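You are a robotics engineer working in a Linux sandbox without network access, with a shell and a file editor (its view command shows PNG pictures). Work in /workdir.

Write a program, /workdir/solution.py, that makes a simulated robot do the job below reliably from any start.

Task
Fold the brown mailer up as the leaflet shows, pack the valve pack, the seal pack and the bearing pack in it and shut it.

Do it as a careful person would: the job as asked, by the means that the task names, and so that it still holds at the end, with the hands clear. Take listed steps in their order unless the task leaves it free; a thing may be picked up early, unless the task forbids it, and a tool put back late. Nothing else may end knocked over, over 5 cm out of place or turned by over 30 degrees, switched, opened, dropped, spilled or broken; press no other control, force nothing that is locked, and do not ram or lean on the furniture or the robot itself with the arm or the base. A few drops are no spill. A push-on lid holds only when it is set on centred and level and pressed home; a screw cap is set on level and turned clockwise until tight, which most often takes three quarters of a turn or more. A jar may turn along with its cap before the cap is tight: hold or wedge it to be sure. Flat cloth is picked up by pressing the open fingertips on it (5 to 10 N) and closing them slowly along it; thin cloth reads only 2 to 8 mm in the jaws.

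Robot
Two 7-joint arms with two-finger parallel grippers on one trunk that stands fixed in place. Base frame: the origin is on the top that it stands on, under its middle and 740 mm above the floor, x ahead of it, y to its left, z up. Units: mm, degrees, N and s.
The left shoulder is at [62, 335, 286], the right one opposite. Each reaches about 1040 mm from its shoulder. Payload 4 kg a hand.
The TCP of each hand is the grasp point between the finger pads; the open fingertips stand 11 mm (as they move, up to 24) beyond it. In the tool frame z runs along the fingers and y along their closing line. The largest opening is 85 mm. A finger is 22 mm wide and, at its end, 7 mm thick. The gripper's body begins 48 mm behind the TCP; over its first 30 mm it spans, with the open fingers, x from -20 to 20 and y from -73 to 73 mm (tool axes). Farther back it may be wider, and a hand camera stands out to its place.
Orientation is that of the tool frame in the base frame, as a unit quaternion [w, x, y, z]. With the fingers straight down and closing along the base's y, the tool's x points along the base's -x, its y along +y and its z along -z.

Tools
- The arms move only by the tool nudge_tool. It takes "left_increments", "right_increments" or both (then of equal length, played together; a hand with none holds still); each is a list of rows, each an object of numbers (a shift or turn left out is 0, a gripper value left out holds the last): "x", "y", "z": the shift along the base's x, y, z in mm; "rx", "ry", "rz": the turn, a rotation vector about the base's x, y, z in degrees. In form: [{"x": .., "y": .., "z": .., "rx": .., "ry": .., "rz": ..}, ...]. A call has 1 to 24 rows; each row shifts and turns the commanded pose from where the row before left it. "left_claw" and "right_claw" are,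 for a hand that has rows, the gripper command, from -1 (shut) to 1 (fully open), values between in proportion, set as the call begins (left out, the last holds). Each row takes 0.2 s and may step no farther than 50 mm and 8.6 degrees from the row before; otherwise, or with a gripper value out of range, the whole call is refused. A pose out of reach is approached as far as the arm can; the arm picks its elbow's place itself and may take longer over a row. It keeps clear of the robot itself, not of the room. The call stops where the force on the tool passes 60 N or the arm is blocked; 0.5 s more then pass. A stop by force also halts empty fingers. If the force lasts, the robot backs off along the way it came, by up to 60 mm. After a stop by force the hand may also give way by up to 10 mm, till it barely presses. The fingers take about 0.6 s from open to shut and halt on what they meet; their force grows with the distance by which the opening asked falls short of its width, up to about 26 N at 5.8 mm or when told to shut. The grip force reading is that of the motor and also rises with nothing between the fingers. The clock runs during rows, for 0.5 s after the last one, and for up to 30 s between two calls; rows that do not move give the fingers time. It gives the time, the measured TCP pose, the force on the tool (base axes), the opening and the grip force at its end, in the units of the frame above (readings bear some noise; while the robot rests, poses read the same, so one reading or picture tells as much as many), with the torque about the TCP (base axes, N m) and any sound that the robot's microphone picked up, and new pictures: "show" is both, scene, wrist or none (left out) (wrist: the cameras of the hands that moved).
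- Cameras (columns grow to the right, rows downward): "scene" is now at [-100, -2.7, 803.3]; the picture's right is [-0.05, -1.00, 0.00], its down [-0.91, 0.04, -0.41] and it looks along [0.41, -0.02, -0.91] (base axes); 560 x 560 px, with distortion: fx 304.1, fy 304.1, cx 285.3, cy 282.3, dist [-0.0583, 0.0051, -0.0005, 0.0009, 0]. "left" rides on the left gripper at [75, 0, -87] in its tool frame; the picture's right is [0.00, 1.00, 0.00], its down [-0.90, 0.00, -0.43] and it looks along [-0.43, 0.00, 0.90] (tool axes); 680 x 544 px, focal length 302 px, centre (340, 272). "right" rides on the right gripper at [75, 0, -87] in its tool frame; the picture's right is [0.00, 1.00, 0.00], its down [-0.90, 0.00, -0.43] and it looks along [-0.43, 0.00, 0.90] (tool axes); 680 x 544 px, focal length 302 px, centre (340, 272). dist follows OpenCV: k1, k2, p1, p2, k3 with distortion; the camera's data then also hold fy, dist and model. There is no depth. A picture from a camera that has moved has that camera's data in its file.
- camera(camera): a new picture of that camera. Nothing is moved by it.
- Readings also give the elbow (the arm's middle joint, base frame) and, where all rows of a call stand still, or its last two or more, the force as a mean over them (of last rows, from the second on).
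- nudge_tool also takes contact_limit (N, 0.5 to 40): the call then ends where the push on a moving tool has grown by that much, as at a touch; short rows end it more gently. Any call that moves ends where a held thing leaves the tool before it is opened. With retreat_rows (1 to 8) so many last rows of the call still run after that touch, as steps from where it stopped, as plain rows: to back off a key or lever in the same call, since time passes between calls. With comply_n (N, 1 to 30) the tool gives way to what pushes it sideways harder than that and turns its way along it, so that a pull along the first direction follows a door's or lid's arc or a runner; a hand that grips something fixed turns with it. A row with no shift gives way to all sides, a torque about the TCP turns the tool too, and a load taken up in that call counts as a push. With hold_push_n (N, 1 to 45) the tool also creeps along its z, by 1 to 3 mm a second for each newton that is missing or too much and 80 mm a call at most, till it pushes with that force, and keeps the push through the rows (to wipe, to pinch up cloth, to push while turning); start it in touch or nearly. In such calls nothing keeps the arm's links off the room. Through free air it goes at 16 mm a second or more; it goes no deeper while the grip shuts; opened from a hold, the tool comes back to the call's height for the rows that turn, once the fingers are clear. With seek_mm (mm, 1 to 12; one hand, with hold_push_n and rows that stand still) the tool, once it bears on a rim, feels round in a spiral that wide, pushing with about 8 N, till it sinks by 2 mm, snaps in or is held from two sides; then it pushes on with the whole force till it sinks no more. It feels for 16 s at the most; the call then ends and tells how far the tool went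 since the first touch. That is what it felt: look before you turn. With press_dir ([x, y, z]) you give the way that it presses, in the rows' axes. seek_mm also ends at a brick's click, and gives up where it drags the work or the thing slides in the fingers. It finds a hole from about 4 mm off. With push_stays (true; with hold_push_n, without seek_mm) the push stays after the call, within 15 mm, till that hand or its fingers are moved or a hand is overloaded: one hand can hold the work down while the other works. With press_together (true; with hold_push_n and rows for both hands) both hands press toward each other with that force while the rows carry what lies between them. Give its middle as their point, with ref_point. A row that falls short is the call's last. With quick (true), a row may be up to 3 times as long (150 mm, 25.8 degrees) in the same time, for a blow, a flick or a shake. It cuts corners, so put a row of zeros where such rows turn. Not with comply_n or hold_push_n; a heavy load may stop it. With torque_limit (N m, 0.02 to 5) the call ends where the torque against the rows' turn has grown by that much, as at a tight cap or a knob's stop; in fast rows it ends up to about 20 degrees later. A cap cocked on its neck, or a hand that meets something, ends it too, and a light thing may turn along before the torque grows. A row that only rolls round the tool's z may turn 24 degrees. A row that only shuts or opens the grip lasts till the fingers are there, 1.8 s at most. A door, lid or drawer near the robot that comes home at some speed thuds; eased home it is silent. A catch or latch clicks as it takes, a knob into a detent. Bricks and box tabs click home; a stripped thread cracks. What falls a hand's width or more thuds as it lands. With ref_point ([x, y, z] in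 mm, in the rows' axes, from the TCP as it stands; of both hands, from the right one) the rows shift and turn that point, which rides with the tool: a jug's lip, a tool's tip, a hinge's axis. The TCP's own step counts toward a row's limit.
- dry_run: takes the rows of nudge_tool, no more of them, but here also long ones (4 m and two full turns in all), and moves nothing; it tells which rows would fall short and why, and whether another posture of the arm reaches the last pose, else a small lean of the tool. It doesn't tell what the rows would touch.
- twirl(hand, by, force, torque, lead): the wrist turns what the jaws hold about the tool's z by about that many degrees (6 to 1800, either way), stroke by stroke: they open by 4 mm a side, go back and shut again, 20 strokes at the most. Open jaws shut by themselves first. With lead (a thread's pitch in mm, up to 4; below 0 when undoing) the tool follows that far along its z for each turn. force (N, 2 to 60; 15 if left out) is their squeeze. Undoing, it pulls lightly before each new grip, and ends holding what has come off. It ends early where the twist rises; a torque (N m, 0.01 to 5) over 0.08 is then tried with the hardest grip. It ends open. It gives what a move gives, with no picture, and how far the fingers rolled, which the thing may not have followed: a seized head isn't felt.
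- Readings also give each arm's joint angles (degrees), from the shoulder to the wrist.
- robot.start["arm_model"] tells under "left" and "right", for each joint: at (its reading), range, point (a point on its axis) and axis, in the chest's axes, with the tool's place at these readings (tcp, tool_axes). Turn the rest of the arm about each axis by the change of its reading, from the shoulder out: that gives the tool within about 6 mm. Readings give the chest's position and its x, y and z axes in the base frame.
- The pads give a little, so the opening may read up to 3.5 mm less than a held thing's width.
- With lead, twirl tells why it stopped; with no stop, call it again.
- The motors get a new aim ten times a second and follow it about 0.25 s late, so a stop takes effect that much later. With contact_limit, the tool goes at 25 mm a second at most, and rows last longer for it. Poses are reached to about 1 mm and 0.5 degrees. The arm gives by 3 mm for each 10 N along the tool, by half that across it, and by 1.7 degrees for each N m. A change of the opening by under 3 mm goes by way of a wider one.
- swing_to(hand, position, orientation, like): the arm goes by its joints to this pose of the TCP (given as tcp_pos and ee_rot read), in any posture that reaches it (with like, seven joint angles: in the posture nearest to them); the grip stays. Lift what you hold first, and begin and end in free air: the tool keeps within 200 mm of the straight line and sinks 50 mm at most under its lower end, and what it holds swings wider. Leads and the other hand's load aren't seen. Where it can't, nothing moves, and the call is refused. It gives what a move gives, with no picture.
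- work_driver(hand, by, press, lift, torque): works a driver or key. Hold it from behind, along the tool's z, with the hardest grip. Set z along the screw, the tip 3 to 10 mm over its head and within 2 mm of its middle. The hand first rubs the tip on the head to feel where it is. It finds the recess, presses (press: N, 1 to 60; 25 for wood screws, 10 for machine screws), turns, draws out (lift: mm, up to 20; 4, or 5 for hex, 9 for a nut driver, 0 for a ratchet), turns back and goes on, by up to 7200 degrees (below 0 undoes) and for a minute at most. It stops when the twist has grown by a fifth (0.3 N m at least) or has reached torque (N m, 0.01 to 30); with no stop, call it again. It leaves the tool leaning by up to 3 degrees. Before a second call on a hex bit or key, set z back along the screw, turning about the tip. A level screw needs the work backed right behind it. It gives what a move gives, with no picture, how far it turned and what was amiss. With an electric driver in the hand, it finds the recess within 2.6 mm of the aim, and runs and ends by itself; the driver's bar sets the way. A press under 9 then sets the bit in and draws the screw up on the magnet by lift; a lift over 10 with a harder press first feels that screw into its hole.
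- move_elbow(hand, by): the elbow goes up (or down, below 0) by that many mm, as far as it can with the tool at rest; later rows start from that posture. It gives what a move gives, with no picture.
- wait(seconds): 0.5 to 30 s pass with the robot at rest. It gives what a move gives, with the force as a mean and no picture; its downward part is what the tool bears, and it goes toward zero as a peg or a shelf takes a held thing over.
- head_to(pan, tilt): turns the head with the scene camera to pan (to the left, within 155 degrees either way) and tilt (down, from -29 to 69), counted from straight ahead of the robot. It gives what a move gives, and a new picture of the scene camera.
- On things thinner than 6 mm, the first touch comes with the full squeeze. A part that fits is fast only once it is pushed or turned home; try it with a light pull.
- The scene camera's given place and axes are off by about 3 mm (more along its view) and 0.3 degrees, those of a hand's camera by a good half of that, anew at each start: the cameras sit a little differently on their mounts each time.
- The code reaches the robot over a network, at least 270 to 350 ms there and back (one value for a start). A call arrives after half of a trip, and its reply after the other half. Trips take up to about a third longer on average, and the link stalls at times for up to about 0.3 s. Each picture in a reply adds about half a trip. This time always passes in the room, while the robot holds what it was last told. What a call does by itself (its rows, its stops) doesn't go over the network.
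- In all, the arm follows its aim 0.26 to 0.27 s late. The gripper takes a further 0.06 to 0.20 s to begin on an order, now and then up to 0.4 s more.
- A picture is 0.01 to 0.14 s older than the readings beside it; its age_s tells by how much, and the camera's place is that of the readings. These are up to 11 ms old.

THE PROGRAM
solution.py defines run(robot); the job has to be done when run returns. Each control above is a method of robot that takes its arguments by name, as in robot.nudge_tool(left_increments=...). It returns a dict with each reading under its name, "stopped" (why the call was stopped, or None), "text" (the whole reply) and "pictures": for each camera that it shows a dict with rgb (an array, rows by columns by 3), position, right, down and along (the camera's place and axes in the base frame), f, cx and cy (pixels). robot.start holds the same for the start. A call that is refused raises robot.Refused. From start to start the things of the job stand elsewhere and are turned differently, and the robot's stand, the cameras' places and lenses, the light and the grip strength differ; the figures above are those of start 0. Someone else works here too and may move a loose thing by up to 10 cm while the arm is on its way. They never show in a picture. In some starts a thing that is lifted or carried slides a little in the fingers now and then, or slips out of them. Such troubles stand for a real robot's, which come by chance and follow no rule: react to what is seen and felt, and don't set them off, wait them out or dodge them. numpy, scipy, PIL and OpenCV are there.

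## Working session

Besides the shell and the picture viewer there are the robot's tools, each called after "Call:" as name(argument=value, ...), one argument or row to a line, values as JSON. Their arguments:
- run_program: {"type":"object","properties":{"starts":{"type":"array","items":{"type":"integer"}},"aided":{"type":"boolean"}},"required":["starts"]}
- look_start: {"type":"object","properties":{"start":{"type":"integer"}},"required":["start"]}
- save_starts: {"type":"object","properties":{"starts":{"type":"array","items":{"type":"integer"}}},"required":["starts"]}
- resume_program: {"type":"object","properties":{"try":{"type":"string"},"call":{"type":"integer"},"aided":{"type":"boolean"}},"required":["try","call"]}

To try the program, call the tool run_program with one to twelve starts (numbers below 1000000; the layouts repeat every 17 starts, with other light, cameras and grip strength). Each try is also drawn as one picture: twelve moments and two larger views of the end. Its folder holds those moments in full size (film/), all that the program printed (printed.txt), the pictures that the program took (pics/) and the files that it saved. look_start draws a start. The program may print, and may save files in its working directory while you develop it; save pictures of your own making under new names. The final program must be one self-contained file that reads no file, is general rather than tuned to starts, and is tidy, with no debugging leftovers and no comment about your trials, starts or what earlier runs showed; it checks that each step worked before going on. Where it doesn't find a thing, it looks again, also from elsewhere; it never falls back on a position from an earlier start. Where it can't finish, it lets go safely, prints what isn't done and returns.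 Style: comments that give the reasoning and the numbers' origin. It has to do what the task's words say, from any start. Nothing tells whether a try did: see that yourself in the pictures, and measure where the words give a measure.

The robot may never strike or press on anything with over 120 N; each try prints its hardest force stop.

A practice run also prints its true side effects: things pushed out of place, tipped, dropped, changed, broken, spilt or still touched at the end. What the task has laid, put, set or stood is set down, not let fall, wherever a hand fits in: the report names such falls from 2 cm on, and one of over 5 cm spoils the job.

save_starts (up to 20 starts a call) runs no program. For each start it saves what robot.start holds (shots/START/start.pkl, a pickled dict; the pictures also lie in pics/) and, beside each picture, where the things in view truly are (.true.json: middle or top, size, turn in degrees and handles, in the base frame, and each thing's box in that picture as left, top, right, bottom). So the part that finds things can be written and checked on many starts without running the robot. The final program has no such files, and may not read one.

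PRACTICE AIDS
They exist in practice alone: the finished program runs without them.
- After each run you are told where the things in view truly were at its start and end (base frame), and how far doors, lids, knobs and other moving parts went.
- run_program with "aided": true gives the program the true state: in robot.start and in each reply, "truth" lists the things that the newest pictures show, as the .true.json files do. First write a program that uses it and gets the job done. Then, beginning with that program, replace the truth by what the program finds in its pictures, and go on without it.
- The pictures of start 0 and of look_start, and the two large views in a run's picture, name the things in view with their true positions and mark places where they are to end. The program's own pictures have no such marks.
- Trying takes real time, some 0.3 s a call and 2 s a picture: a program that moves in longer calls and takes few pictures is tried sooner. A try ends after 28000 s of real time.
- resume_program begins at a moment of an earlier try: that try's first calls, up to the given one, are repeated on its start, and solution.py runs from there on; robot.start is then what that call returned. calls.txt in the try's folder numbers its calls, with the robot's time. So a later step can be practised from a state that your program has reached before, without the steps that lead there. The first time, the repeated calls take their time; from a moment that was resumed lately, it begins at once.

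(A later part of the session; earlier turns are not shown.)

```bash
cd /workdir; cat dev/rig.py
```

```text
# Roughly how many mm the hand's farthest part moves for a degree of each joint.
JOINT_MM = np.array([8, 9, 0, 8, 5, 5, 2])


class Trouble(Exception):
    """A step did not work and cannot be put right."""


class Slip(Trouble):
    """A move went wrong; after a new look it may be tried again."""


def increments(poses):
    rows = []
    for a, b in zip(poses, poses[1:]):
        values = np.concatenate([b[0] - a[0], Rotation.from_matrix(b[1] @ a[1].T).as_rotvec(degrees=True)])
        rows.append(dict(zip(("x", "y", "z", "rx", "ry", "rz"), values.round(5).tolist())))
    return rows


class Rig:
    """Both arms: keeps their commanded poses, plays paths and plans free moves."""

    def __init__(self, robot):
        self.robot, self.reply = robot, robot.start
        self.arms = {h: Arm(robot.start, h) for h in HANDS}
        self.aim = {h: self.commanded(h) for h in HANDS}
        self.opening = {h: 85.0 for h in HANDS}
        self.obstacles = [post_gap]
        self.pressing, self.gripping, self.laden = set(), set(), set()

    # -- readings

    def pose(self, hand):
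        w, x, y, z = self.reply[hand + "_ee_rot"]
        return np.array(self.reply[hand + "_tcp_pos"], float), Rotation.from_quat([x, y, z, w]).as_matrix()

    def point(self, hand, part):
        place, axes = self.pose(hand)
        return place + axes @ np.asarray(part, float)

    def force(self, hand):
        return np.array(self.reply[hand + "_contact_force"], float)

    def commanded(self, hand):
        """Where the hand is aimed: a load pushes it back by 0.3 mm a newton along the tool and half that across it."""
        place, axes = self.pose(hand)
        force = self.force(hand) @ axes
        return place - axes @ (force * (0.15, 0.15, 0.3)) * (np.linalg.norm(force) > 3), axes

    def width(self, hand):
        return self.reply[hand + "_gripper_width"]

    def joint_places(self, hand):
        start = self.robot.start
        model = start["arm_model"][hand]
        points, axes = np.array(model["point"], float), np.array(model["axis"], float)
        for k, angle in enumerate(np.subtract(self.reply[hand + "_joint angles"], model["at"])):
            spin = turn(unit(axes[k]), angle)
            points[k:], axes[k:] = (points[k:] - points[k]) @ spin.T + points[k], axes[k:] @ spin.T
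        return points @ np.array(start["chest axes"]) + start["chest position"]

    def picture(self, camera):
        return self.robot.camera(camera=camera)["pictures"][camera]

    def turn_head(self, pan, tilt):
        self.reply = self.robot.head_to(pan=float(pan), tilt=float(tilt))
        return self.reply["pictures"]["scene"]

    def wait(self, seconds):
        self.reply = self.robot.wait(seconds=seconds)

    # -- plain moves

    def play(self, paths, grip=None, step=45.0, swivel=8.0, rest=0, **options):
        """Run the hands through their poses side by side. Tells what stopped them, if anything did."""
        hands = list(paths)
        rows, at = [], {h: self.aim[h] for h in hands}
        for k in range(max(map(len, paths.values()))):
            goal = {h: paths[h][min(k, len(paths[h]) - 1)] for h in hands}
            n = int(max(1, *np.ceil([np.divide(gap(at[h], goal[h]), (step, swivel)).max() - 1e-6 for h in hands])))
            rows += [{h: between(at[h], goal[h], t / n) for h in hands} for t in range(1, n + 1)]
            at = goal
        rows += rows[-1:] * rest
        self.opening.update(grip or {})
        self.pressing -= set(hands)
        claws = {h + "_claw": float(np.clip(mm / 42.5 - 1, -1, 1)) for h, mm in (grip or {}).items()}
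        while rows:
            steps = {h: increments([self.aim[h]] + [row[h] for row in rows[:24]]) for h in hands}
            self.reply = self.robot.nudge_tool(**{h + "_increments": steps[h] for h in hands}, **claws, **options)
            why = self.reply["stopped"] or "out of reach" * ("out of reach" in self.reply["text"])
            self.aim.update({h: self.commanded(h) if why or "hold_push_n" in options else rows[:24][-1][h] for h in hands})
            # Card that slips from between open fingers also counts as a held thing that is lost.
            if "left the tool" in why and not self.gripping & set(hands):
                done = int(re.search(r"row (\d+)", why)[1])
                return self.play({h: [row[h] for row in rows[done:] or rows[-1:]] for h in hands}, **options)
            if why:
                return why
            del rows[:24]
        return ""

    def move(self, hand, poses, grip=None, **options):
        return self.play({hand: poses}, None if grip is None else {hand: grip}, **options)

    def stroke(self, hand, poses, grip=None, **options):
        """A move that nothing should stop."""
        if why := self.move(hand, poses, grip, **options):
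            raise Slip(why)

    def settle(self, hand):
        """In free air the reading is the truth: the next rows then make up for what the arm is off by."""
        self.aim[hand] = self.pose(hand)

    def press(self, hand, newtons, way, shift=0):
        """Press this way, and keep pressing while the other hand works."""
        self.move(hand, [shifted(self.aim[hand], shift)], rest=4, hold_push_n=newtons, push_stays=True, press_dir=way.tolist())
        self.pressing.add(hand)

    def brace(self, hand, newtons, way, against=0):
        """An arm that presses also pushes sideways, by up to 17 N. Shift it, at 1.5 N a mm, till it only leans against this push."""
        for _ in range(2):
            wrong = (self.force(hand) + newtons * way - against) * (1, 1, 0)
            if np.linalg.norm(wrong) > 4.5:
                self.press(hand, newtons, way, wrong / 1.5)

    def lift_off(self, hand, mm=13):
        """A pressing hand is aimed 12 mm or more into the table and would drag the card along: it lifts straight up first."""
        for _ in range(3):
            self.aim[hand] = self.commanded(hand)
            self.move(hand, [shifted(self.pose(hand), mm * W)])
            if np.linalg.norm(self.force(hand)) < 3:
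                break
        self.settle(hand)

    def raise_elbow(self, hand, within=60):
        """The elbow wanders as the hand moves; the plans assume it at its highest."""
        arm = self.arms[hand]
        for least in (within, 90):
            off = arm.elbow(arm.joints(self.pose(hand))) - self.reply[hand + "_elbow"]
            if np.linalg.norm(off) > least:
                with contextlib.suppress(self.robot.Refused):
                    self.reply = self.robot.move_elbow(hand=hand, by=float(max(off[2], 0) + 25))

    def take_posture(self, hand, within):
        """Swing to the posture that the plans assume, unless all joints are within so many degrees of it."""
        place, axes = self.pose(hand)
        joints = self.arms[hand].joints((place, axes))
        if abs(wrap(joints - self.reply[hand + "_joint angles"])).max() > within:
            x, y, z, w = Rotation.from_matrix(axes).as_quat().tolist()
            with contextlib.suppress(self.robot.Refused):
                self.reply = self.robot.swing_to(hand=hand, position=place.tolist(), orientation=[w, x, y, z], like=joints.tolist())
                self.settle(hand)

    # -- planning

    def survey(self, hand, path, opening):
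        """Room (mm) to the joint limits and the fixed things at each pose of a stacked path, and the arm's balls."""
        arm = self.arms[hand]
        q = arm.joints(path)
        room, balls = arm.slack(q), arm.balls(path, q, opening)
        for obstacle in self.obstacles:
            room = np.minimum(room, (obstacle(balls[..., 6:, :3]) - balls[..., 6:, 3]).min(-1))
        # The hand and its camera against both arms' feet and shoulders.
        for foot in self.arms.values():
            off = balls[..., 20:, :3] - foot.shoulder
            off[..., 2] = np.maximum(off[..., 2], 0)
            room = np.minimum(room, (np.linalg.norm(off, axis=-1) - balls[..., 20:, 3] - 55).min(-1))
        return room, balls

    def margins(self, hand, path, opening, other, cloud):
        """At each pose of a stacked path: room for the arm, its gap to the other arm, two to the cloud, one to the table."""
        room, balls = self.survey(hand, path, opening)
        gaps = np.array([hand_and_jaws_gap(pose, opening, cloud) for pose in zip(*path)])
        if hand in self.laden:
            # A pack lies within 48 mm of the fingertips.
            gaps[:, 1] = cdist(path[0] + path[1] @ END, cloud).min(1) - 48
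        return np.column_stack([room, ball_gap(balls, other), gaps, hand_corners(path, opening)[..., 2].min(1)])

    def free_path(self, hand, start, goal, other, cloud, opening):
        """A way that clears the card, the room and the other arm; None if none is found."""
        arm, ends = self.arms[hand], stack([start, goal])
        at_ends = np.vstack([self.margins(hand, stack([end]), opening, other, cloud) for end in (start, goal)]) - 2.5
        if at_ends[1, 1] < -2.5:
            return None

        def free(path, tight=True):
            """How many poses in a row are clear. The two ends are given, so less is asked near them."""
            away = cdist(path[0], ends[0])[..., None]
            more = np.maximum(0.15 * (away - 45), 0.4 * (away - 10) * (0, 0, 1, 1, 0) * (not tight))
            least = np.minimum((at_ends + np.maximum(more, 0)).min(1), (10, 15, 15, 15, 35))
            return np.argmin([*(self.margins(hand, path, opening, other, cloud) >= least).all(1), False])

        @functools.cache
        def way_out(end, height):
            pose = (start, goal)[end]
            for mm in (0, 60, 140):
                out = drawn(pose, mm)
                path = refine([pose, out, shifted(out, max(0, height - out[0][2]) * W)], 15, 8)
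                if free(stack(path)) == len(path):
                    return path

        def advance(a, b, tight=True):
            """The clear part of the straight way between two sets of joint angles, and whether that is all of it."""
            line = np.linspace(a, b, 2 + int(np.abs((b - a) * JOINT_MM).sum() / 25))
            count = 0
            for k in range(0, len(line), 8):
                count += free(arm.pose(line[k:k + 8]), tight)
                if count < min(k + 8, len(line)):
                    break
            return line[:max(count, 1)], count == len(line)

        # As a person would: out, up, across and down. The arm cuts corners by some 10 mm, so tight ways come last.
        for tight, height in itertools.product((False, True), (0, 120, 160, 200, 290, 360)):
            if (up := way_out(0, height)) and (down := way_out(1, height)):
                line, whole = advance(arm.joints(up[-1]), arm.joints(down[-1]), tight)
                if whole:
                    return thin(up + list(zip(*arm.pose(line))) + down[::-1])
        line = detour(arm, *arm.joints(ends), advance)
        return None if line is None else thin([start, *zip(*arm.pose(line)), goal])

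    def can_carry(self, hand, start, goal, other, cloud):
        """Whether there is a way for a hand with a pack in it while the other hand is at that pose."""
        self.laden.add(hand)
        path = self.free_path(hand, start, goal, self.survey(OTHER[hand], stack([other]), 85)[1], cloud, 60)
        self.laden.remove(hand)
        return path is not None

    def route(self, goals, cloud, grip):
        """Moves that bring one hand or both through free air to their goals; None if there are none."""
        wide = {h: max(self.opening[h], grip.get(h, 0), round(self.width(h)) * (h in self.laden)) for h in HANDS}
        balls = lambda h, path: self.survey(h, stack(path), wide[h])[1]
        for legs in self.orders(goals):
            at, paths = {h: self.pose(h) for h in HANDS}, []
            at.update({h: shifted(at[h], 13 * W) for h, _ in legs if h in self.pressing})
            for h, goal in legs:
                path = self.free_path(h, at[h], goal, balls(OTHER[h], [at[OTHER[h]]]), cloud, wide[h])
                if path is None:
                    break
                at[h] = goal
                paths.append((h, path))
            else:
                break
        else:
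            return None
        moves = []
        while paths:
            (a, one), *paths = paths
            moves.append({a: one[1:]})
            if paths and paths[0][0] != a:
                b, two = paths[0]
                first, second = balls(a, one), balls(b, two)
                # Start the second arm as early as it stays clear of the first.
                for wait in range(0, len(one), 2):
                    if all(ball_gap(first[min(k, len(one) - 1)], second[min(k - wait, len(two) - 1)]) > 15
                           for k in range(wait + 1, len(one) + 1)):
                        moves[-1][b] = (two[:1] * wait + two)[1:]
                        del paths[0]
                        break
        return moves

    def cramped(self, hand, poses):
        """Whether the elbow comes within 250 mm of a fixed thing."""
        arm = self.arms[hand]
        return min(obstacle(arm.elbow(arm.joints(stack(poses)))).min() for obstacle in self.obstacles) < 250

    def legs(self, paths):
        """The paths in parts, after each of which the elbows are seen to. They stray most while the forearm rolls."""
        shares = np.full(max(map(len, paths.values())), 1 / 20)
        for h, path in paths.items():
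            roll = abs(np.diff(self.arms[h].joints(stack([self.aim[h], *path]))[:, 4]))
            shares[:len(path)] = np.maximum(shares[:len(path)], roll / (25 if self.cramped(h, path) else 70))
        part = (np.cumsum(shares) - shares) // 1
        for k in np.unique(part):
            rows = np.flatnonzero(part == k)
            yield {h: path[rows[0]:rows[-1] + 1] for h, path in paths.items() if path[rows[0]:]}

    def follow(self, moves, grip):
        """False if the robot itself ended the way early, as it does when an elbow has strayed toward the other arm."""
        for paths in moves:
            for h in paths:
                if h in self.pressing:
                    self.lift_off(h)
                self.raise_elbow(h, 100)
            for leg in self.legs(paths):
                stopped = self.play(leg, {h: mm for h, mm in grip.items() if h in leg})
                for h in leg:
                    self.raise_elbow(h, 35 if self.cramped(h, paths[h]) else 60)
                    if self.pose(h)[0][2] > 250 and not self.laden:
                        self.take_posture(h, 90)
                if re.search("force|blocked|left the tool", stopped):
                    raise Slip(stopped)
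                if stopped:
                    return False
            for h in paths:
                self.settle(h)
        return True

    def go(self, goals, cloud, grip=None):
        """Route and follow. False if there is no way."""
        for _ in range(3):
            moves = self.route(goals, cloud, grip or {})
            if moves is None:
                return False
            if self.follow(moves, grip or {}):
                return True
            for hand in set(HANDS) - self.pressing - (self.gripping - self.laden):
                self.raise_elbow(hand, 25)
        return False

    def orders(self, goals):
        """Orders in which the hands can go: directly, or with one of them drawn back first."""
        yield from itertools.permutations(goals.items())
        for h in HANDS:
            if (h not in self.pressing | self.gripping or h in goals) and (aside := self.parked(h)):
                rest = [(o, pose) for o, pose in goals.items() if o != h]
                yield [(h, aside), *rest, *([(h, goals[h])] if h in goals else [])]

    def overhead(self, hand, bearing, far=400, height=290):
        """Pointing down, the camera outermost; the bearing counts from its own shoulder, away from the other arm.

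        Any nearer, the upper arm would stand upright, and there the arm may change its posture."""
        shoulder = self.arms[hand].shoulder
        out = heading(bearing * np.sign(shoulder[1]))
        return shoulder * (1, 1, 0) + far * out + height * W, frame(-W, out)

    def parked(self, hand, busy=None):
        return next(self.asides(hand, busy), None)

    def asides(self, hand, busy):
        """Poses high up and out of the way of the room and of the balls that the other arm will fill."""
        arm = self.arms[hand]
        for bearing in (-13, 20, 50, -40, 80, 120):
            joints = arm.joints(self.overhead(hand, bearing))
            joints[6] = np.clip(arm.joints(self.aim[hand])[6], -100, 100)
            room, balls = self.survey(hand, arm.pose(joints[None]), 85)
            if room[0] > 10 and (busy is None or ball_gap(balls, busy)[0] > 20):
                yield arm.pose(joints)


def detour(arm, start, goal, advance):
    """Joint angles round what is in the way: random trees grow from both ends till they meet, then corners are cut."""
    dice = np.random.default_rng(0)
    trees = [[[start]], [[goal]]]

    def grow(tree, aim):
        way = min(tree, key=lambda way: np.abs((way[-1] - aim) * JOINT_MM).sum())
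        line, whole = advance(way[-1], aim)
        if len(line) > 1:
            tree.append(way + [line[-1]])
        return way + [line[-1]], whole

    for k in range(300):
        own, far = trees[k % 2], trees[1 - k % 2]
        place, axes = arm.pose(own[dice.integers(len(own))][-1])
        swivel = Rotation.from_rotvec(dice.normal(0, dice.uniform(0, 0.4), 3)).as_matrix()
        place = place + dice.normal(0, 110, 3) + max(300 - place[2], 0) * W * dice.uniform(0, 1.2)
        count = len(own)
        out, _ = grow(own, arm.joints((place, swivel @ axes)))
        if len(own) == count:
            continue
        back, whole = grow(far, out[-1])
        if whole:
            corners = (out + back[::-1])[::1 if k % 2 == 0 else -1]
            lines = []
            while len(corners) > 1:
                n = next((n for n in range(len(corners) - 1, 1, -1) if advance(corners[0], corners[n])[1]), 1)
                lines.append(np.linspace(corners[0], corners[n], 30))
                corners = corners[n:]
            return np.vstack(lines)


def thin(path):
    """Drop poses from a fine path so that the rest are about one full row apart."""
    out, last = [path[0]], 0
    for k in range(1, len(path) - 1):
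        shift, angle = gap(out[-1], path[k + 1])
        extra = sum(gap(a, b)[0] for a, b in zip(path[last:k + 1], path[last + 1:])) - shift
        if shift > 45 or angle > 8 or extra > 3:
            out.append(path[k])
            last = k
    return out + [path[-1]]
```

```bash
cd /workdir; cat dev/job.py | head -330
```

```text
# ----------------------------------------------------------------- the job

def split(items, *lengths):
    cuts = np.cumsum(lengths).tolist()
    return [items[a:b] for a, b in zip((0, *cuts), (*cuts, None))]


def bent_apart(one, other, panels):
    """How far these panels' corners lie from where they are in the other state, in the mailer frame."""
    return max((np.linalg.norm(one.on(name, PANEL_POINTS[name]) - other.on(name, PANEL_POINTS[name]), axis=1).max()
                for name in panels), default=0)


# The front wall can be gripped from 40 degrees on; the back wall counts as raised from 55.
RAISED = {"front": 40, "back": 55}


class Job:
    def __init__(self, robot):
        self.rig = Rig(robot)
        self.scene = Scene(self.rig)
        self.chooser = self.work = self.hold = self.taken = self.before = self.set_at = None
        self.clicks = 0

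    # -- what all steps share

    def holds_so(self, hand, hold):
        """Whether the hand is holding just so already. An overload ends its press."""
        return (hand in self.rig.pressing and self.rig.force(hand)[2] > hold.newtons / 2
                and max(gap(self.hold.poses[-1], hold.poses[-1])) < 0.5)

    def approach(self, step):
        """Bring one hand to the start of the best plan that it can get to, and the other over the place to hold."""
        rig, box = self.rig, self.scene.box
        for way in self.chooser.pairings(step, box, self.holds_so)[:8]:
            helper = OTHER[way.hand]
            goals = {way.hand: box.place(way.plan.poses[0])}
            if not self.holds_so(helper, way.hold):
                goals[helper] = box.place(way.hold.poses[0])
            self.let_go(goals)
            if rig.go(goals, self.scene.cloud(), {way.hand: way.plan.opening, helper: way.hold.opening}):
                return way
        raise Slip("the arms find no way to work together")

    def hold_down(self, hand, hold):
        rig, box = self.rig, self.scene.box
        for pose, jaws in zip(hold.poses[1:], hold.jaws[1:]):
            rig.stroke(hand, [box.place(pose)], jaws, step=15)
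        if hold.opening and not hold.jaws[-1]:
            self.check_card(hand)
        way = -W if hold.push is None else box.axes @ hold.push
        rig.press(hand, hold.newtons, way)
        if hold.newtons > 30:
            rig.brace(hand, hold.newtons, way)
        self.hold = hold
        if self.holds_so(hand, hold):
            self.scene.expect(hold.folds)

    def begin(self, make, *part):
        """Get ready for a step; gives the working hand, its plan and its path.

        The step is planned anew if a look from close by shows the mailer to lie otherwise."""
        scene = self.scene
        for _ in range(3):
            planned = scene.box
            step = make(planned, *part)
            way = self.approach(step)
            off = apart(planned, scene.look())
            if off > 40:
                raise Slip("the mailer lies elsewhere")
            if off < 12 and bent_apart(planned, scene.box, step.folds) < 6:
                break
        if OTHER[way.hand] not in self.rig.pressing:
            self.hold_down(OTHER[way.hand], way.hold)
            scene.look()
        self.check_hold(way.hand)
        self.before = scene.box
        scene.expect(step.folds)
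        return way.hand, way.plan, [scene.box.place(pose) for pose in way.plan.poses]

    def check_hold(self, hand):
        if not self.holds_so(OTHER[hand], self.hold):
            raise Slip("the other hand has lost its hold")

    def check_card(self, hand):
        """Card reads about 3 mm in the jaws."""
        self.rig.gripping.add(hand)
        if not 1 < self.rig.width(hand) < 6:
            raise Slip("the fingers missed the card")

    def take(self, hand, pose):
        self.rig.stroke(hand, [pose], step=25)
        self.rig.move(hand, [pose], 0)
        self.check_card(hand)

    def let_go(self, hands=HANDS):
        rig = self.rig
        for hand in rig.gripping & set(hands):
            rig.gripping.discard(hand)
            at = rig.pose(hand)
            rig.move(hand, [at] * 2 + [drawn(at, 45)], GRIP_JAWS + 8)

    def attempt(self, action, *part):
        """Do an action, as far as it goes, and look what came of it."""
        try:
            self.put_back()
            action(*part)
        except Slip:
            self.let_go()
        self.scene.look()
        if self.scene.in_doubt:
            self.stand_back()
            self.scene.look()
        return self.scene.box

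    def stand_back(self):
        self.let_go()
        with contextlib.suppress(Slip):
            self.scene.park()

    def put_back(self):
        """Once the long walls stand, a mailer that has left the work place is drawn back to it by its front wall."""
        rig, scene, planned = self.rig, self.scene, self.scene.box
        if not self.work or apart(planned, self.work) < 35 or lid_down(planned) > 20:
            return
        ways = [Pairing(0, hand, plan) for plan in grips([planned], "front") for hand in HANDS]
        if tow := self.chooser.tow(planned, self.work, ways, AT_A_PINCH):
            hand, (approach, grip) = tow.grip.hand, tow.grip.plan.poses
            self.let_go()
            if (rig.go({hand: planned.place(approach), OTHER[hand]: tow.aside}, scene.cloud(), {hand: GRIP_JAWS})
                    and apart(planned, scene.look()) < 6):
                self.take(hand, scene.box.place(grip))
                self.drag(tow)
                self.let_go()
                scene.look()

    def insist(self, panel, aim, least, action, *part):
        """Repeat an action till the panel rests at the aim; in the end the least will do."""
        for _ in range(4):
            if self.attempt(action, *part).folds[panel] >= aim:
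                return
        if self.scene.box.folds[panel] < least:
            raise Trouble("a panel does not stay folded")

    # -- front and back walls

    def raise_long_walls(self):
        scene = self.scene
        scene.survey()
        self.chooser = Chooser(self.rig, scene.room)
        work, tip = self.chooser.places(scene.box)
        for _ in range(14):
            if not any(scene.box.folds.values()):
                self.clear_way(work, tip)
            box = scene.box
            tipped = box.folds["back"] > RAISED["back"]
            if tipped and apart(box, work) < 20:
                self.work = work
                return self.insist("front", 72, 62, self.overfold)
            if box.folds["front"] > RAISED["front"]:
                self.attempt(self.haul, None if tipped else tip, work)
            elif tipped or box.folds["front"] or self.chooser.direct_way(box, tip):
                self.attempt(self.prise, "front")
            else:
                self.attempt(self.swing, tip)
        raise Trouble("the long walls do not come up")

    def swing(self, goal):
        found = self.chooser.swing(self.scene.box, goal)
        if not found:
            raise Trouble("there is no room to work on the mailer")
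        pivot, angle, _ = found
        hand, _, path = self.begin(swinging, pivot, angle)
        self.scene.box = swung(self.scene.box, pivot, angle)
        self.rig.stroke(hand, path[1:], step=15)

    def prise(self, panel):
        """The finger comes down lightly on the table, and is pushed on against the edge till it has its bite."""
        rig = self.rig
        hand, plan, (_, low, *path) = self.begin(prising_up, panel)
        push, deeper = self.scene.box.axes @ plan.push, 0
        rig.brace(OTHER[hand], self.hold.newtons, -W, 0.45 * BITE_N * push)
        rig.stroke(hand, [low], rest=1)
        bearing, height = rig.force(hand)[2], min(rig.point(hand, END + corner)[2] for corner in FINGERTIP)
        lift = (bearing - 2.5) / 3 if bearing > 1.5 else -np.clip(height + 0.5, 0.5, 2.5)
        *arc, off = [shifted(pose, lift * W) for pose in path]
        for _ in range(4):
            rig.stroke(hand, [shifted(arc[0], deeper * push)], step=6, rest=2)
            # Friction on the table is no part of the bite.
            missing = BITE_N + rig.force(hand) @ push + 0.5 * max(rig.force(hand)[2], 0)
            if abs(missing) < 3.5 or self.before.folds[panel] >= 6:
                break
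            deeper += np.clip(missing / 1.5, -3, 5)
        else:
            if missing > BITE_N / 2:
                rig.move(hand, [shifted(low, 15 * W)])
                raise Slip("no edge was felt")
        rig.stroke(hand, [shifted(pose, deeper * max(cos(angle), 0) * push) for pose, angle in zip(arc, PRISED)])
        rig.stroke(hand, [off])

    def haul(self, tip, work):
        """With the front wall in hand: to the tipping place, the floor tipped, on to the work place; as far as one grip serves."""
        rig, scene, chooser = self.rig, self.scene, self.chooser
        planned = scene.box
        for tow in chooser.hauls(planned, tip, work):
            hand, poses = tow.grip.hand, tow.grip.plan.poses
            if rig.go({hand: planned.place(poses[0]), OTHER[hand]: tow.aside}, scene.cloud(), {hand: CARRY_JAWS}):
                break
        else:
            raise Trouble("no arm can move the mailer")
        if apart(planned, scene.look()) > 12:
            return
        scene.expect({"front": CARRIED})
        self.take(hand, scene.box.place(poses[1]))
        # The wall's edge sticks on a pad as the jaws draw it upright, so the grip ends up to 6 mm short.
        short = np.clip(rig.pose(hand)[0][2] - poses[1][0][2], 0, 8) * W @ poses[1][1]
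        poses = [shifted(pose, pose[1] @ short) for pose in poses]
        tow = tow._replace(grip=tow.grip._replace(plan=tow.grip.plan._replace(poses=poses)))
        try:
            self.drag(tow)
            if tow.grip.hold:
                self.tip_floor(tow.grip)
                tow = chooser.tow(scene.box, work, [tow.grip], AT_A_PINCH)
                if tow and rig.go({OTHER[hand]: tow.aside}, scene.cloud()):
                    self.drag(tow)
        finally:
            scene.expect({"front": 58})
        _, bending, easing, _ = split(self.in_hand(hand, poses), 2, 4, 3)
        rig.stroke(hand, bending, rest=8)
        rig.stroke(hand, easing)
        self.let_go()

    def in_hand(self, hand, poses):
        """The path of a grip on the front wall, shifted to where the hand has it now."""
        path = [self.scene.box.place(pose) for pose in poses]
        return [shifted(pose, (self.rig.aim[hand][0] - path[1][0]) * (1, 1, 0)) for pose in path]

    def drag(self, tow):
        """The wall is lifted by 1 mm on the way, which eases the friction."""
        path = [state.place(tow.grip.plan.poses[1]) for state in tow.way]
        self.scene.box = self.scene.box.moved(tow.way[-1].x, tow.way[-1].y, tow.way[-1].yaw)
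        self.rig.stroke(tow.grip.hand, [shifted(pose, W) for pose in path[1:]] + path[-1:], step=25)

    def tip_floor(self, grip):
        """The other hand holds the back wall flat till the floor stands upright.

        From there the floor itself pins the crease to the table, as a strut
        with 14 N, and can go on to 141 degrees."""
        rig, scene, hand, helper = self.rig, self.scene, grip.hand, OTHER[grip.hand]
        if not rig.go({helper: scene.look().place(grip.hold.poses[0])}, scene.cloud(), {helper: 0}):
            raise Slip("the other hand cannot get to the lid")
        box = scene.look()
        self.hold_down(helper, grip.hold)
        _, up, over, back = split(self.in_hand(hand, grip.plan.poses), 2 + len(LEFT_OFF), len(TIP_UP), len(TIP_OVER))
        scene.expect(self.chooser.tipping.folds)
        rig.stroke(hand, up + [shifted(up[-1], -3.5 * W)], rest=2)
        sink = 3.5 + np.clip((14 - rig.force(hand)[2]) / 3.3, -2, 3)
        rig.stroke(hand, [shifted(up[-1], -sink * W)])
        upright = tipping_states(box)[len(TIP_UP) - 1]
        if not any(rig.go({helper: aside}, upright.to_base(upright.points())) for aside in self.chooser.waits(box, grip)):
            rig.stroke(hand, up[::-1] + back[-1:])
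            raise Slip("the other hand cannot leave the lid")
        rig.stroke(hand, [shifted(pose, -sink * share * W) for pose, share in zip(over, (1, 0.8, 0.5, 0, 0, 0))])
        rig.wait(CREEP)
        rig.stroke(hand, back)
        scene.expect({"front": CARRIED}, LOCKED * 2)
        scene.look()

    def overfold(self):
        hand, _, path = self.begin(overfolding)
        self.rig.stroke(hand, path[1:-4], rest=12)
        self.rig.stroke(hand, path[-4:])

    # -- ears and side walls

    def fold_ears(self):
        for ear in EARS:
            self.insist(ear, 70, 58, self.fold_ear, ear)

    def fold_ear(self, ear):
        # It may have been bent back against something as its wall rose.
        self.scene.doubts[ear] = MOVED
        hand, _, path = self.begin(ear_folding, ear)
        self.scene.doubts[PANELS[ear][0]] = MOVED / 3
        self.rig.stroke(hand, path[1:-3], rest=3)
        self.rig.stroke(hand, path[-3:])

    def raise_outer_walls(self):
        for s in (1, -1):
            self.raise_outer_wall(s)

    def raise_outer_wall(self, s):
        """The outer wall is lifted by the inner one, which can be gripped once it stands at 40 degrees to the table."""
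        for _ in range(6):
            if sum(self.scene.box.folds[name, s] for name in ("outer", "top", "inner")) < 40:
                self.attempt(self.prise, ("inner", s))
            elif self.attempt(self.bend, outer_lifting, s).folds["outer", s] >= 38:
                return
        if self.scene.box.folds["outer", s] < 28:
            raise Trouble("an outer wall does not stay up")

    def bend(self, make, *part):
        """Grip an end panel, take it round, wait a moment and ease it back."""
        hand, _, path = self.begin(make, *part)
        self.take(hand, path[1])
        self.check_hold(hand)
        self.rig.stroke(hand, path[2:-3], rest=3)
        self.rig.stroke(hand, path[-3:])
        self.let_go([hand])

    def roll_inner_walls(self):
        """Each of a wall's two tabs clicks home. Failing the clicks, a wall that stays upright by itself is locked too."""
        for s in (1, -1):
            self.clicks = 0
            for _ in range(4):
                if self.scene.box.folds["outer", s] < 25:
                    self.raise_outer_wall(s)
                self.attempt(self.roll, s)
                if self.clicks >= 2:
                    break
            else:
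                if self.scene.box.folds["outer", s] < 82:
                    raise Trouble("an inner wall does not stay in its slots")
                self.expect_locked(s)

    def expect_locked(self, s):
        self.scene.expect(UPRIGHT | {"back": 87} | {ear: min(self.scene.box.folds[ear], 100) for ear in EARS}, 3)
        self.scene.expect(side_folds(s, 90, 180) | {ear: 90 for ear in EARS if ear[1] == s}, LOCKED)
```

```bash
cd /workdir; cat dev/job.py | tail -n +331; ls runs | tail -14
```

```text
    def roll(self, s):
        rig, scene = self.rig, self.scene
        free = scene.box
        # The other hand may have brushed these walls.
        scene.doubts |= {("outer", s): MOVED, ("inner", s): MOVED}
        hand, _, path = self.begin(rolling, s)
        helper, scene.box = OTHER[hand], self.before
        if min(scene.box.folds[name] for name in UPRIGHT) < 80:
            self.let_walls_out(helper, free)
            raise Slip("the long walls were not drawn upright")
        _, bending, closing, (*pinching, pinch) = split(path, 1, len(BENDING) + 1, len(CLOSING) - 1)
        level = rig.pose(helper)[0][2]
        try:
            for poses, jaws in [(bending, None), (closing, None), *(([pose] * 2, jaws) for pose, jaws in zip(pinching, ROLL_JAWS[1:]))]:
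                rig.stroke(hand, poses, jaws, step=15)
                if level - rig.pose(helper)[0][2] > 8:
                    raise Slip("the box has slipped from under the other hand")
                if np.linalg.norm(rig.force(hand)) > 25 or rig.width(hand) > rig.opening[hand] + 9:
                    raise Slip("the inner wall has caught on something")
            if not free.rolled():
                # From 91 degrees on, the long walls' corners would catch the side wall's top: the ears are let go.
                rig.move(helper, [shifted(rig.pose(helper), mm * W) for mm in (2, 4, 6)], rig.width(helper) + 15)
            for _ in range(3):
                if self.press_home(hand, pinch):
                    break
                rig.move(hand, [shifted(pinch, 2 * W)] * 2, ROLL_JAWS[-2])
        finally:
            # A wall that is not locked springs open, and would wedge itself between jaws of 67 mm or less.
            at, (jaws, rows) = rig.pose(hand), (rig.width(hand) + 16, 2) if self.clicks >= 2 else (85, 6)
            rig.move(hand, [shifted(at, 4 * W)] * rows + [shifted(at, 80 * W - 12 * free.axes[:, 1])], jaws)
            if self.clicks >= 2:
                self.expect_locked(s)
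            else:
                scene.expect(side_folds(s, 55, 100))
                self.let_walls_out(helper, free)

    def let_walls_out(self, hand, free):
        """The hand on the ears goes back the way it came, so that it drags none of them along."""
        if not free.rolled():
            for pose, jaws in list(zip(self.hold.poses, self.hold.jaws))[-2::-1]:
                self.rig.move(hand, [shifted(self.scene.box.place(pose), 3 * W)], jaws, step=15)
            self.scene.expect({name: free.folds[name] for name in self.hold.folds})

    def press_home(self, hand, pinch):
        """Only a full pinch brings the tabs over their slots, but it also jams them: the jaws ease while the palm presses."""
        rig = self.rig
        rig.stroke(hand, [pinch] * 2, 0)
        if not 7 < rig.width(hand) < 14 or rig.force(hand)[2] > 28:
            raise Slip("the jaws did not close on the three layers of card")
        for jaws in (0, 6, 9.5):
            rig.move(hand, [rig.aim[hand]], jaws, rest=6, hold_push_n=45, press_dir=[0, 0, -1])
            self.clicks += rig.reply["text"].count("click")
            if self.clicks >= 2:
                return True
        return False

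    # -- packs

    def clear_way(self, work, tip):
        """Set packs aside that the card would sweep along, or that lie where the hands will work."""
        scene = self.scene
        box = scene.box
        way = self.chooser.direct_way(box, tip) or (self.chooser.swing(box, tip) or [[]])[-1]
        self.taken = swept_by([box, *way, *towed(tip, work)], 12) | swept_by([work.folded({"back": 90})], 40)
        for name in list(scene.packs) * 3:
            if name in scene.packs and read(self.taken, scene.packs[name].points()).any():
                with contextlib.suppress(Slip):
                    self.carry(name, self.spare_places)
                if name not in scene.packs:
                    scene.search(name)
                scene.look()

    def spare_places(self, name):
        others = [pack.footprint(15) for other, pack in self.scene.packs.items() if other != name]
        return self.chooser.spare_places(self.scene.packs[name], self.taken | painted(others))

    def berths(self, name):
        return [berth(self.scene.box, name, self.scene.packs[name].size[1])]

    def pack_all(self):
        for name in BERTHS:
            self.pack(name)

    def pack(self, name):
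        """A pack that no arm can both grip and set in its berth is first moved to where it can be gripped upright."""
        scene = self.scene
        for _ in range(7):
            if name not in scene.packs and not scene.search(name):
                raise Trouble(f"the {name} is nowhere in sight and in reach")
            if stowed(scene.packs[name], scene.box):
                del scene.packs[name]
                return
            with contextlib.suppress(Slip):
                self.put_back()
                if not (self.carry(name, self.berths) or self.carry(name, self.spare_places)):
                    scene.rule_out(name)
        raise Trouble(f"the {name} could not be brought into the box")

    def reach_over(self, name, targets):
        """Hover over a pack and see it from there; gives the hand, its grasp and the target, or None if no arm can move it."""
        rig, scene = self.rig, self.scene
        for _ in range(4):
            pack = scene.packs[name]
            for hand, grasp, target in self.chooser.carries(pack, targets(name), scene.box)[:8]:
                over, above = (shifted(within(pose, grasp.poses[0]), HOVER * W) for pose in (pack.pose(), target))
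                aside = rig.parked(OTHER[hand], rig.survey(hand, stack([over, above]), grasp.opening)[1])
                if (aside and rig.can_carry(hand, over, above, aside, scene.cloud(without=name))
                        and rig.go({hand: over, OTHER[hand]: aside}, scene.cloud(), {hand: grasp.opening})):
                    break
            else:
                return None
            seen = scene.search(name, pack)
            if not seen:
                break
            # A pack looks the same from both ends.
            spin = wrap(2 * (seen.yaw - pack.yaw)) / 2
            scene.packs[name] = seen._replace(yaw=pack.yaw + spin)
            if seen.size == pack.size and abs(spin) < 15 and np.linalg.norm(within(seen.pose(), grasp.poses[0])[0] - rig.pose(hand)[0] + HOVER * W) < 25:
                return hand, grasp, target
        raise Slip(f"the {name} was lost from sight")

    def carry(self, name, targets):
        """Move a pack to one of these targets. False if no arm can."""
        rig, scene = self.rig, self.scene
        if not (found := self.reach_over(name, targets)):
            return False
        hand, grasp, target = found
        pack, width = scene.packs.pop(name), grasp.jaws[0]
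        take = within(pack.pose(), grasp.poses[0])

        def check():
            if abs(rig.width(hand) - width) > 8:
                raise Slip(f"the {name} is not in the hand")

        def bring(place, in_box):
            if not rig.go({hand: shifted(within(place, grasp.poses[0]), HOVER * W)}, scene.cloud()):
                raise Slip(f"there is no way for the {name}")
            if in_box:
                berth_in_box = scene.box.local(place)
                place = scene.look().place(berth_in_box)
            down = within(place, grasp.poses[0])
            rig.stroke(hand, [shifted(down, 68 * W)])
            check()
            if not self.lower(hand, down[0][2]):
                rig.move(hand, [shifted(down, HOVER * W)])
                raise Slip(f"the {name} does not get down to its place")
            rig.laden.discard(hand)
            # Where it was set down as planned, it need not be looked for.
            if rig.width(hand) > 12:
                (x, y, _), axes = place
                scene.packs[name] = pack._replace(x=x, y=y, yaw=np.degrees(np.arctan2(axes[1, 0], axes[0, 0])))

        try:
            rig.stroke(hand, [shifted(take, 28 * W)], step=30)
            rig.stroke(hand, [take], step=5, contact_limit=6)
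            rig.move(hand, [take] * 2, 0)
            rig.gripping.add(hand)
            rig.laden.add(hand)
            check()
            rig.stroke(hand, [shifted(take, HOVER * W)], step=30)
            check()
            try:
                bring(target, targets == self.berths)
            except Slip:
                check()
                bring(pack.pose(), False)
        finally:
            if hand in rig.laden and rig.width(hand) > 12:
                self.lower(hand)
            rig.gripping.discard(hand)
            rig.laden.discard(hand)
            at = rig.pose(hand)
            rig.move(hand, [at] * 2 + [shifted(drawn(at, 25), 60 * W)], width + 10)
        return True

    def lower(self, hand, level=np.inf):
        """Lower what the hand holds till it bears on something. False if that is more than a pack's height over the level."""
        rig = self.rig
        for _ in range(2):
            height = rig.point(hand, reach(rig.width(hand)) * W)[2]
            if rig.move(hand, [shifted(rig.aim[hand], (2 - height) * W)], step=5, contact_limit=3) == "out of reach":
                rig.raise_elbow(hand, 0)
            elif rig.pose(hand)[0][2] < level + 22:
                return True
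        return False

    # -- the lid

    def fold_flaps(self):
        for s in (1, -1):
            self.insist(("wing", s), 81, 72, self.fold_wing, s)
        self.insist("tuck", 45, 35, self.bend, tuck_folding)

    def fold_wing(self, s):
        """The finger goes on till the crease resists, and waits there while the card creeps."""
        rig = self.rig
        hand, _, path = self.begin(wing_folding, s)
        rig.stroke(hand, path[1:-3])
        rig.move(hand, [shifted(path[-4], -10 * self.before.axes @ self.before.panel("lid")[0][:, 2])], step=2, contact_limit=3.5)
        rig.wait(CREEP)
        rig.stroke(hand, path[-3:])

    def shut_lid(self):
        """With its tuck flap outside the front wall the lid springs back to 60 degrees or less, so one that stays lower has it inside."""
        for _ in range(8):
            down = lid_down(self.scene.box)
            if down > 85:
                return
            if down < 30:
                self.attempt(self.push_lid)
            elif down < 68:
                self.attempt(self.shut)
            else:
                self.attempt(self.push_lid, 94, 91)
        raise Trouble("the lid does not stay shut")

    def push_lid(self, *angles):
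        rig = self.rig
        hand, _, path = self.begin(lid_lowering, *angles)
        try:
            for poses, rest in zip(split(path[1:-2], 3, 3), (0, 0, 10)):
                self.check_hold(hand)
                rig.stroke(hand, poses, step=15, rest=rest, contact_limit=12)
            rig.stroke(hand, path[-2:])
        except Slip:
            rig.move(hand, [shifted(rig.pose(hand), 20 * W)])
            raise

    def shut(self):
        rig = self.rig
        hand, _, path = self.begin(shutting)
        bending, entering, closing = split(path, 8, 2)
        try:
            rig.stroke(hand, bending, step=15)
            self.check_hold(hand)
            rig.stroke(hand, entering, contact_limit=8)
            rig.stroke(hand, closing, step=15, rest=5)
        finally:
            rig.move(hand, [shifted(rig.pose(hand), 60 * W)], step=12)


STAGES = [("raise the front and back walls", Job.raise_long_walls), ("fold the ears in", Job.fold_ears),
          ("raise the outer walls", Job.raise_outer_walls), ("roll the inner walls into their slots", Job.roll_inner_walls),
          ("pack the three packs", Job.pack_all), ("fold the lid's wings and tuck flap", Job.fold_flaps),
          ("shut the lid", Job.shut_lid)]


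def run(robot):
    job = Job(robot)
    for k, (_, stage) in enumerate(STAGES):
        try:
            stage(job)
        except (Trouble, robot.Refused) as why:
            print(f"Stopped: {why}. Not done: " + "; ".join(name for name, _ in STAGES[k:]) + ".")
            break
    if job.scene.box:
        job.stand_back()
055_start84
057_start83
058_start100
058_start101
058_start85
058_start86
058_start87
058_start88
058_start90
058_start91
058_start92
058_start95
058_start96
058_start98
```

```bash
cd /workdir; cat dev/place.py; cat dev/q41.py
```

```text
# ---------------------------------------------------------------- choosing

# The wrist's place among an arm's balls, and the height from which a pack is approached.
WRIST, HOVER = 20, 85.0
Pairing = collections.namedtuple("Pairing", "score hand plan hold", defaults=[None])
# Room (mm) to leave round the card: as planned, and when the mailer turns out a little otherwise. Obstacles are drawn 8 mm too big.
AT_A_PINCH = (8, -6)
# The poses of a tipping plan during which the other hand holds the back wall.
HELD = slice(2 + len(LEFT_OFF), 2 + len(LEFT_OFF) + len(TIP_UP))
Tow = collections.namedtuple("Tow", "grip way aside")


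def twist(plan, hold):
    """Cost of pushing past the holding finger: the blank turns under it at about 0.9 N m."""
    if plan.push is None:
        return 0
    lever = np.cross(plan.poses[1][0] - hold.poses[-1][0], plan.push)[2]
    return (BITE_N * lever / 220) ** 2


class Chooser:
    """Picks the plans that the arms can follow in this room, and the places on the table where they can."""

    def __init__(self, rig, room):
        self.rig, self.room = rig, room
        flat = Mailer(0, 0, 0)
        self.prising, self.tipping = prising_up(flat, "front"), tipping(flat)
        self.grips = [Pairing(0, hand, plan) for plan in front_grips(flat.folded({"back": 76})) for hand in HANDS]

    def ranked(self, hand, plans, paths):
        """(score, plan, balls) for the plans whose stacked paths this arm can follow, best first."""
        if not plans:
            return []
        arm = self.rig.arms[hand]
        room, balls = self.rig.survey(hand, paths, plans[0].opening)
        room = np.minimum(room.min(1), 30)
        way = np.abs(arm.joints((paths[0][:, 0], paths[1][:, 0])) - arm.joints(self.rig.aim[hand])).max(1)
        score = room - [plan.cost for plan in plans] - way / 40
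        return [(score[k], plans[k], balls[k]) for k in np.argsort(-score) if room[k] > 0]

    def pairings(self, step, box, held=lambda hand, hold: False, shared=slice(None)):
        """The ways in which one arm works while the other holds (through the shared part of the plan), best first."""
        # A press beyond the table's edge would tip the mailer.
        holding = [hold for hold in step.holds if self.room.table.inside(box.to_base(hold.poses[-1][0])) > 12]
        if not (step.plans and holding):
            return []
        paths, rests = placed(box, [plan.poses for plan in step.plans]), placed(box, [hold.poses[-1:] for hold in holding])
        found = []
        for hand in HANDS:
            helps = self.ranked(OTHER[hand], holding, rests)
            if not helps:
                continue
            still = np.array([balls[0] for *_, balls in helps])
            for score, plan, balls in self.ranked(hand, step.plans, paths)[:12]:
                gaps = ball_gap(still, balls[shared][::-2])
                # Crossed wrists can trap each other between the card and the post.
                crossed = (still[:, WRIST, 1] - balls[shared][:, WRIST, 1].mean()) * (1 if hand == "left" else -1)
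                options = [Pairing(score + own - 30 + min(g - 25, 0) + 12 * held(OTHER[hand], hold) - twist(plan, hold)
                                   - max(c + 30, 0) / 6, hand, plan, hold)
                           for (own, hold, _), g, c in zip(helps, gaps, crossed) if g > 2]
                found += sorted(options, key=lambda option: -option.score)[:1]
        return sorted(found, key=lambda option: -option.score)

    def card_gap(self, states):
        """Least distance from the card to the fixed things. Flat, it slides under the post and the arms' feet."""
        points = np.vstack([state.to_base(state.points()[::5]) for state in states])
        raised = points[points[:, 2] > 15]
        feet = cdist(raised[:, :2], [arm.shoulder[:2] for arm in self.rig.arms.values()]) - 55
        return min(self.room.gap(points).min(), post_gap(raised).min(initial=99), feet.min(initial=99))

    def can_slide(self, way, spare=8):
        """Whether the card stays well on the table and keeps clear, or as clear as it starts."""
        return (all(self.room.table.inside(state.to_base(MIDDLE)) > 25 for state in way)
                and self.card_gap(way[1:]) > min(self.card_gap(way[:1]) - 1, spare))

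    def work_places(self):
        """Places for the folding, easiest first, as a rehearsal finds; the search grows less choosy as it goes on.

        Both arms reach all sides best with the lid toward the robot, 345 mm out."""
        steps = list(rehearsal())
        shapes, found = [box for box, _ in steps[::4]], []
        pressed = [(u, v, 0) for u in (-FLOOR_U, FLOOR_U) for v in (-20, FLOOR_V)]
        places = sorted(itertools.product(range(285, 426, 20), range(-320, 321, 40), range(42, 139, 12)),
                        key=lambda place: np.linalg.norm(np.subtract(place, (345, 0, 90)) * (2, 1, 3)))
        places = (place for place in places if self.room.table.inside(Mailer(*place).to_base(pressed)).min() > 0
                  and self.card_gap([shape.moved(*place) for shape in shapes]) > 8)
        least = 250
        for count, place in enumerate(places):
            loss = 0
            for k, (box, step) in enumerate(steps):
                loss += min((max(20 - way.score, 0) ** 2 / 20 for way in self.pairings(step, box.moved(*place))), default=np.inf)
                if loss > least:
                    steps.insert(0, steps.pop(k))
                    break
            else:
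                least = loss
                found.insert(0, Mailer(*place))
            if least < 12 + count / 5:
                break
        return found

    def tips(self, box, least=0):
        """Pairings for tipping the floor here; the holding hand leaves when the floor stands upright."""
        return [way for way in self.pairings(self.tipping, box, shared=HELD) if way.score > least and any(self.waits(box, way))]

    def waits(self, box, way):
        """Places for the holding hand to wait in while the other goes on tipping."""
        return self.rig.asides(OTHER[way.hand], self.rig.survey(way.hand, box.place(stack(way.plan.poses[HELD.stop:])), 0)[1])

    def can_leave(self, box, way):
        """Whether the holding hand finds a way out past the upright floor and the other arm."""
        upright = tipping_states(box)[len(TIP_UP) - 1]
        other = self.rig.survey(way.hand, box.place(stack(way.plan.poses[HELD][-1:])), 0)[1]
        return any(self.rig.free_path(OTHER[way.hand], box.place(way.hold.poses[0]), aside, other, upright.to_base(upright.points()), 0)
                   for aside in itertools.islice(self.waits(box, way), 2))

    def tipping_places(self, work):
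        """Places for tipping the floor and the best way at each, nearest first: the lid, rising with it, has to miss the post."""
        states = tipping_states(work)[-7:]
        places = [Mailer(*work.to_base((u, v, 0))[:2], work.yaw + spin)
                  for u in range(-280, 281, 35) for v in range(-90, 121, 15) for spin in range(-75, 76, 15)]
        for box in sorted(places, key=lambda box: apart(box, work)):
            way = [state.moved(box.x, box.y, box.yaw) for state in states]
            if (self.room.table.inside(box.to_base([(-FLOOR_U, 50, 0), (FLOOR_U, 50, 0)])).min() > 10
                    and self.card_gap(way[1:3]) > 10 and self.card_gap(way) > 10
                    and (tips := self.tips(box)) and self.tow(way[-1], work, self.grips)):
                yield box, tips[0]

    def places(self, box):
        """Where to do the folding and where to tip the floor: the easier and the shorter the ways, the better."""
        for work in self.work_places():
            options = []
            for tip, way in self.tipping_places(work):
                options.append((min(way.score, 14) - apart(tip, work) / 25 - apart(tip, box) / 100, tip, way))
                if way.score >= 14 or len(options) > 24:
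                    break
            for _, tip, way in sorted(options, key=lambda option: -option[0])[:8]:
                if self.can_leave(tip, way):
                    return work, tip
        raise Trouble("there is no room to work on the mailer")

    def tow(self, box, goal, grips, spares=(8,)):
        """The first way found of drawing the blank to the goal by its front wall with one of these grips."""
        bows = [(0, 0)] + [far * heading(deg)[:2] for far in (50, 110) for deg in range(0, 360, 45)]
        for spare, bow, long_way in itertools.product(spares, bows, (False, True)[:1 + (abs(wrap(goal.yaw - box.yaw)) > 140)]):
            way, options = towed(box.folded({"front": CARRIED}), goal, bow, long_way), []
            for grip in grips if self.can_slide(way, spare) else []:
                approach, carrying, *leaving = grip.plan.poses[:2 + len(LEFT_OFF)]
                path = [box.place(approach), *(state.place(carrying) for state in way), *map(goal.place, leaving)]
                for score, _, balls in self.ranked(grip.hand, [grip.plan], tuple(part[None] for part in stack(path))):
                    options.append((score + grip.score, score, grip, balls))
            for _, score, grip, balls in sorted(options, key=lambda option: -option[0]):
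                aside = self.rig.parked(OTHER[grip.hand], balls)
                if aside and score > spare - 8:
                    return Tow(grip, way, aside)

    def hauls(self, box, tip, work):
        """Tows to try in turn. On the way to the tipping place, grips that also serve there come first."""
        for grips in [self.grips] if tip is None else [self.tips(tip, -12), self.grips if apart(box, tip) > 20 else []]:
            for _ in range(4):
                tow = grips and self.tow(box, tip or work, grips, AT_A_PINCH)
                if not tow:
                    break
                if not tow.grip.hold or self.can_leave(tip, tow.grip):
                    yield tow
                grips = [grip for grip in grips if grip is not tow.grip]

    def direct_way(self, box, goal):
        """The states of a tow to the goal, if the front wall is up or can be prised up here."""
        if box.folds["front"] < 40:
            lifted = [box.folded({"front": a}) for a in (40, 80, 115)]
            if self.card_gap(lifted) < min(self.card_gap([box]) - 1, 4) or not self.pairings(self.prising, box):
                return None
        tow = self.tow(box, goal, self.grips)
        return tow and tow.way

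    def swing(self, box, goal):
        """(pivot, angle, states) for a turn of the flat blank after which it can be towed, or at least lies nearer."""
        pivots = [(u, v) for u in (-80, 0, 80) for v in (-40, 30, 100, 170, 235)] + [(u, 0) for u in (-205, -145, 145, 205)]
        turns = []
        for pivot, sense in itertools.product(pivots, (1, -1)):
            way = [box]
            for angle in range(10 * sense, 151 * sense, 10 * sense):
                way = way + [swung(box, pivot, angle)]
                if not self.can_slide([box, way[-1]]):
                    break
                turns.append((pivot, angle, way))
        nearer = None
        for pivot, angle, way in sorted(turns, key=lambda item: apart(item[2][-1], goal))[:150]:
            onward = self.direct_way(way[-1], goal)
            if (onward or not nearer) and any(option.score > 0 for option in self.pairings(swinging(box, pivot, angle), box)):
                if onward:
                    return pivot, angle, way + onward
                nearer = pivot, angle, way
        return nearer

    def carries(self, pack, targets, box):
        """(hand, grasp, target) for the ways of moving a pack to one of these poses, best first."""
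        walls, options = box.to_base(box.points(without=["floor"])), []
        targets = [(rank, (place, axes @ turn(W, spin))) for rank, (place, axes) in enumerate(targets) for spin in (0, 180)]
        for hand, grasp, (rank, target) in itertools.product(HANDS, grasps(pack), targets):
            take, down = within(pack.pose(), grasp.poses[0]), within(target, grasp.poses[0])
            paths = [stack([shifted(pose, HOVER * W), pose]) for pose in (take, down)]
            room = min(self.rig.survey(hand, path, grasp.opening)[0].min() for path in paths)
            if room > 0 and hand_gap(down, grasp.jaws[0] + 10, walls) > -1 and hand_gap(take, grasp.opening, walls) > -1:
                joints = [self.rig.arms[hand].joints(pose) for pose in (take, down)]
                options.append((min(room, 30) - grasp.cost - abs(joints[0] - joints[1]).max() / 20 - rank, hand, grasp, target))
        return [option[1:] for option in sorted(options, key=lambda option: -option[0])]

    def spare_places(self, pack, taken):
        """Poses on the table, well clear of the taken cells, where a hand can grip the pack upright: near it, and rather in front."""
        places = MAP[::8, ::8].reshape(-1, 2)
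        places = places[(self.room.table.inside(places) > 70) & (read(cv2.distanceTransform(1 - taken, cv2.DIST_L2, 5), places) * CELL > 60)]
        found = []
        for x, y in sorted(places, key=lambda place: np.hypot(*(place - pack[:2])) + max(120 - place[0], 0)):
            for hand, arm in self.rig.arms.items():
                out = unit((x, y, 0) - arm.shoulder * (1, 1, 0))
                pose = np.array([x, y, 0]), frame(W, out)
                if self.rig.survey(hand, stack([put(pose[0] + w * W, frame(-W, out)) for w in (90, 8)]), 70)[0].min() > 25:
                    found.append(pose)
            if len(found) > 9:
                break
        return found


def apart(one, other):
    """How far the floor's farthest corner is from where it is in the other state."""
    corners = CORNERS * (FLOOR_U, FLOOR_V, 0)
    return np.linalg.norm(one.to_base(corners) - other.to_base(corners), axis=1).max()


def swept_by(states, mm):
    """The cells of the map within so many mm of the card in these states."""
    return grown(painted([face for state in states for face in state.faces()[::2]]), round(mm / CELL)).astype(np.uint8)


def placed(box, paths):
    """Paths of equal length in the mailer frame as stacked poses in the base frame."""
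    return box.place(tuple(map(np.array, zip(*map(stack, paths)))))
# posture of one arm over calls: RUN hand from to
exec(open('/workdir/dev/rl.py').read())
d,h,a,b=sys.argv[1],sys.argv[2],int(sys.argv[3]),int(sys.argv[4])
L,rig=load_run(d); L,rig,sc,ch=load_snap(d,min(k for k in L['snaps'] if k!='taken')); arm=rig.arms[h]
for c,n,k,x in L['replies']:
    if a<=c<=b and h+'_elbow' in x and n!='head_to':
        rig.reply=x; q=arm.joints(rig.pose(h))
        print(c,n[:6],len(k.get(h+'_increments',[])) or k.get('by',''),'tcp',np.round(x[h+'_tcp_pos']),'elb',np.round(x[h+'_elbow']),arm.elbow(q).round(),np.round(x[h+'_joint angles']),q.round(),sc.room.gap(rig.joint_places(h)).round()[3],[l[:150] for l in x['text'].split('\n') if 'reach' in l or 'elbow went' in l or 'blocked' in l][:1] if not os.environ.get('Q') else '')
```

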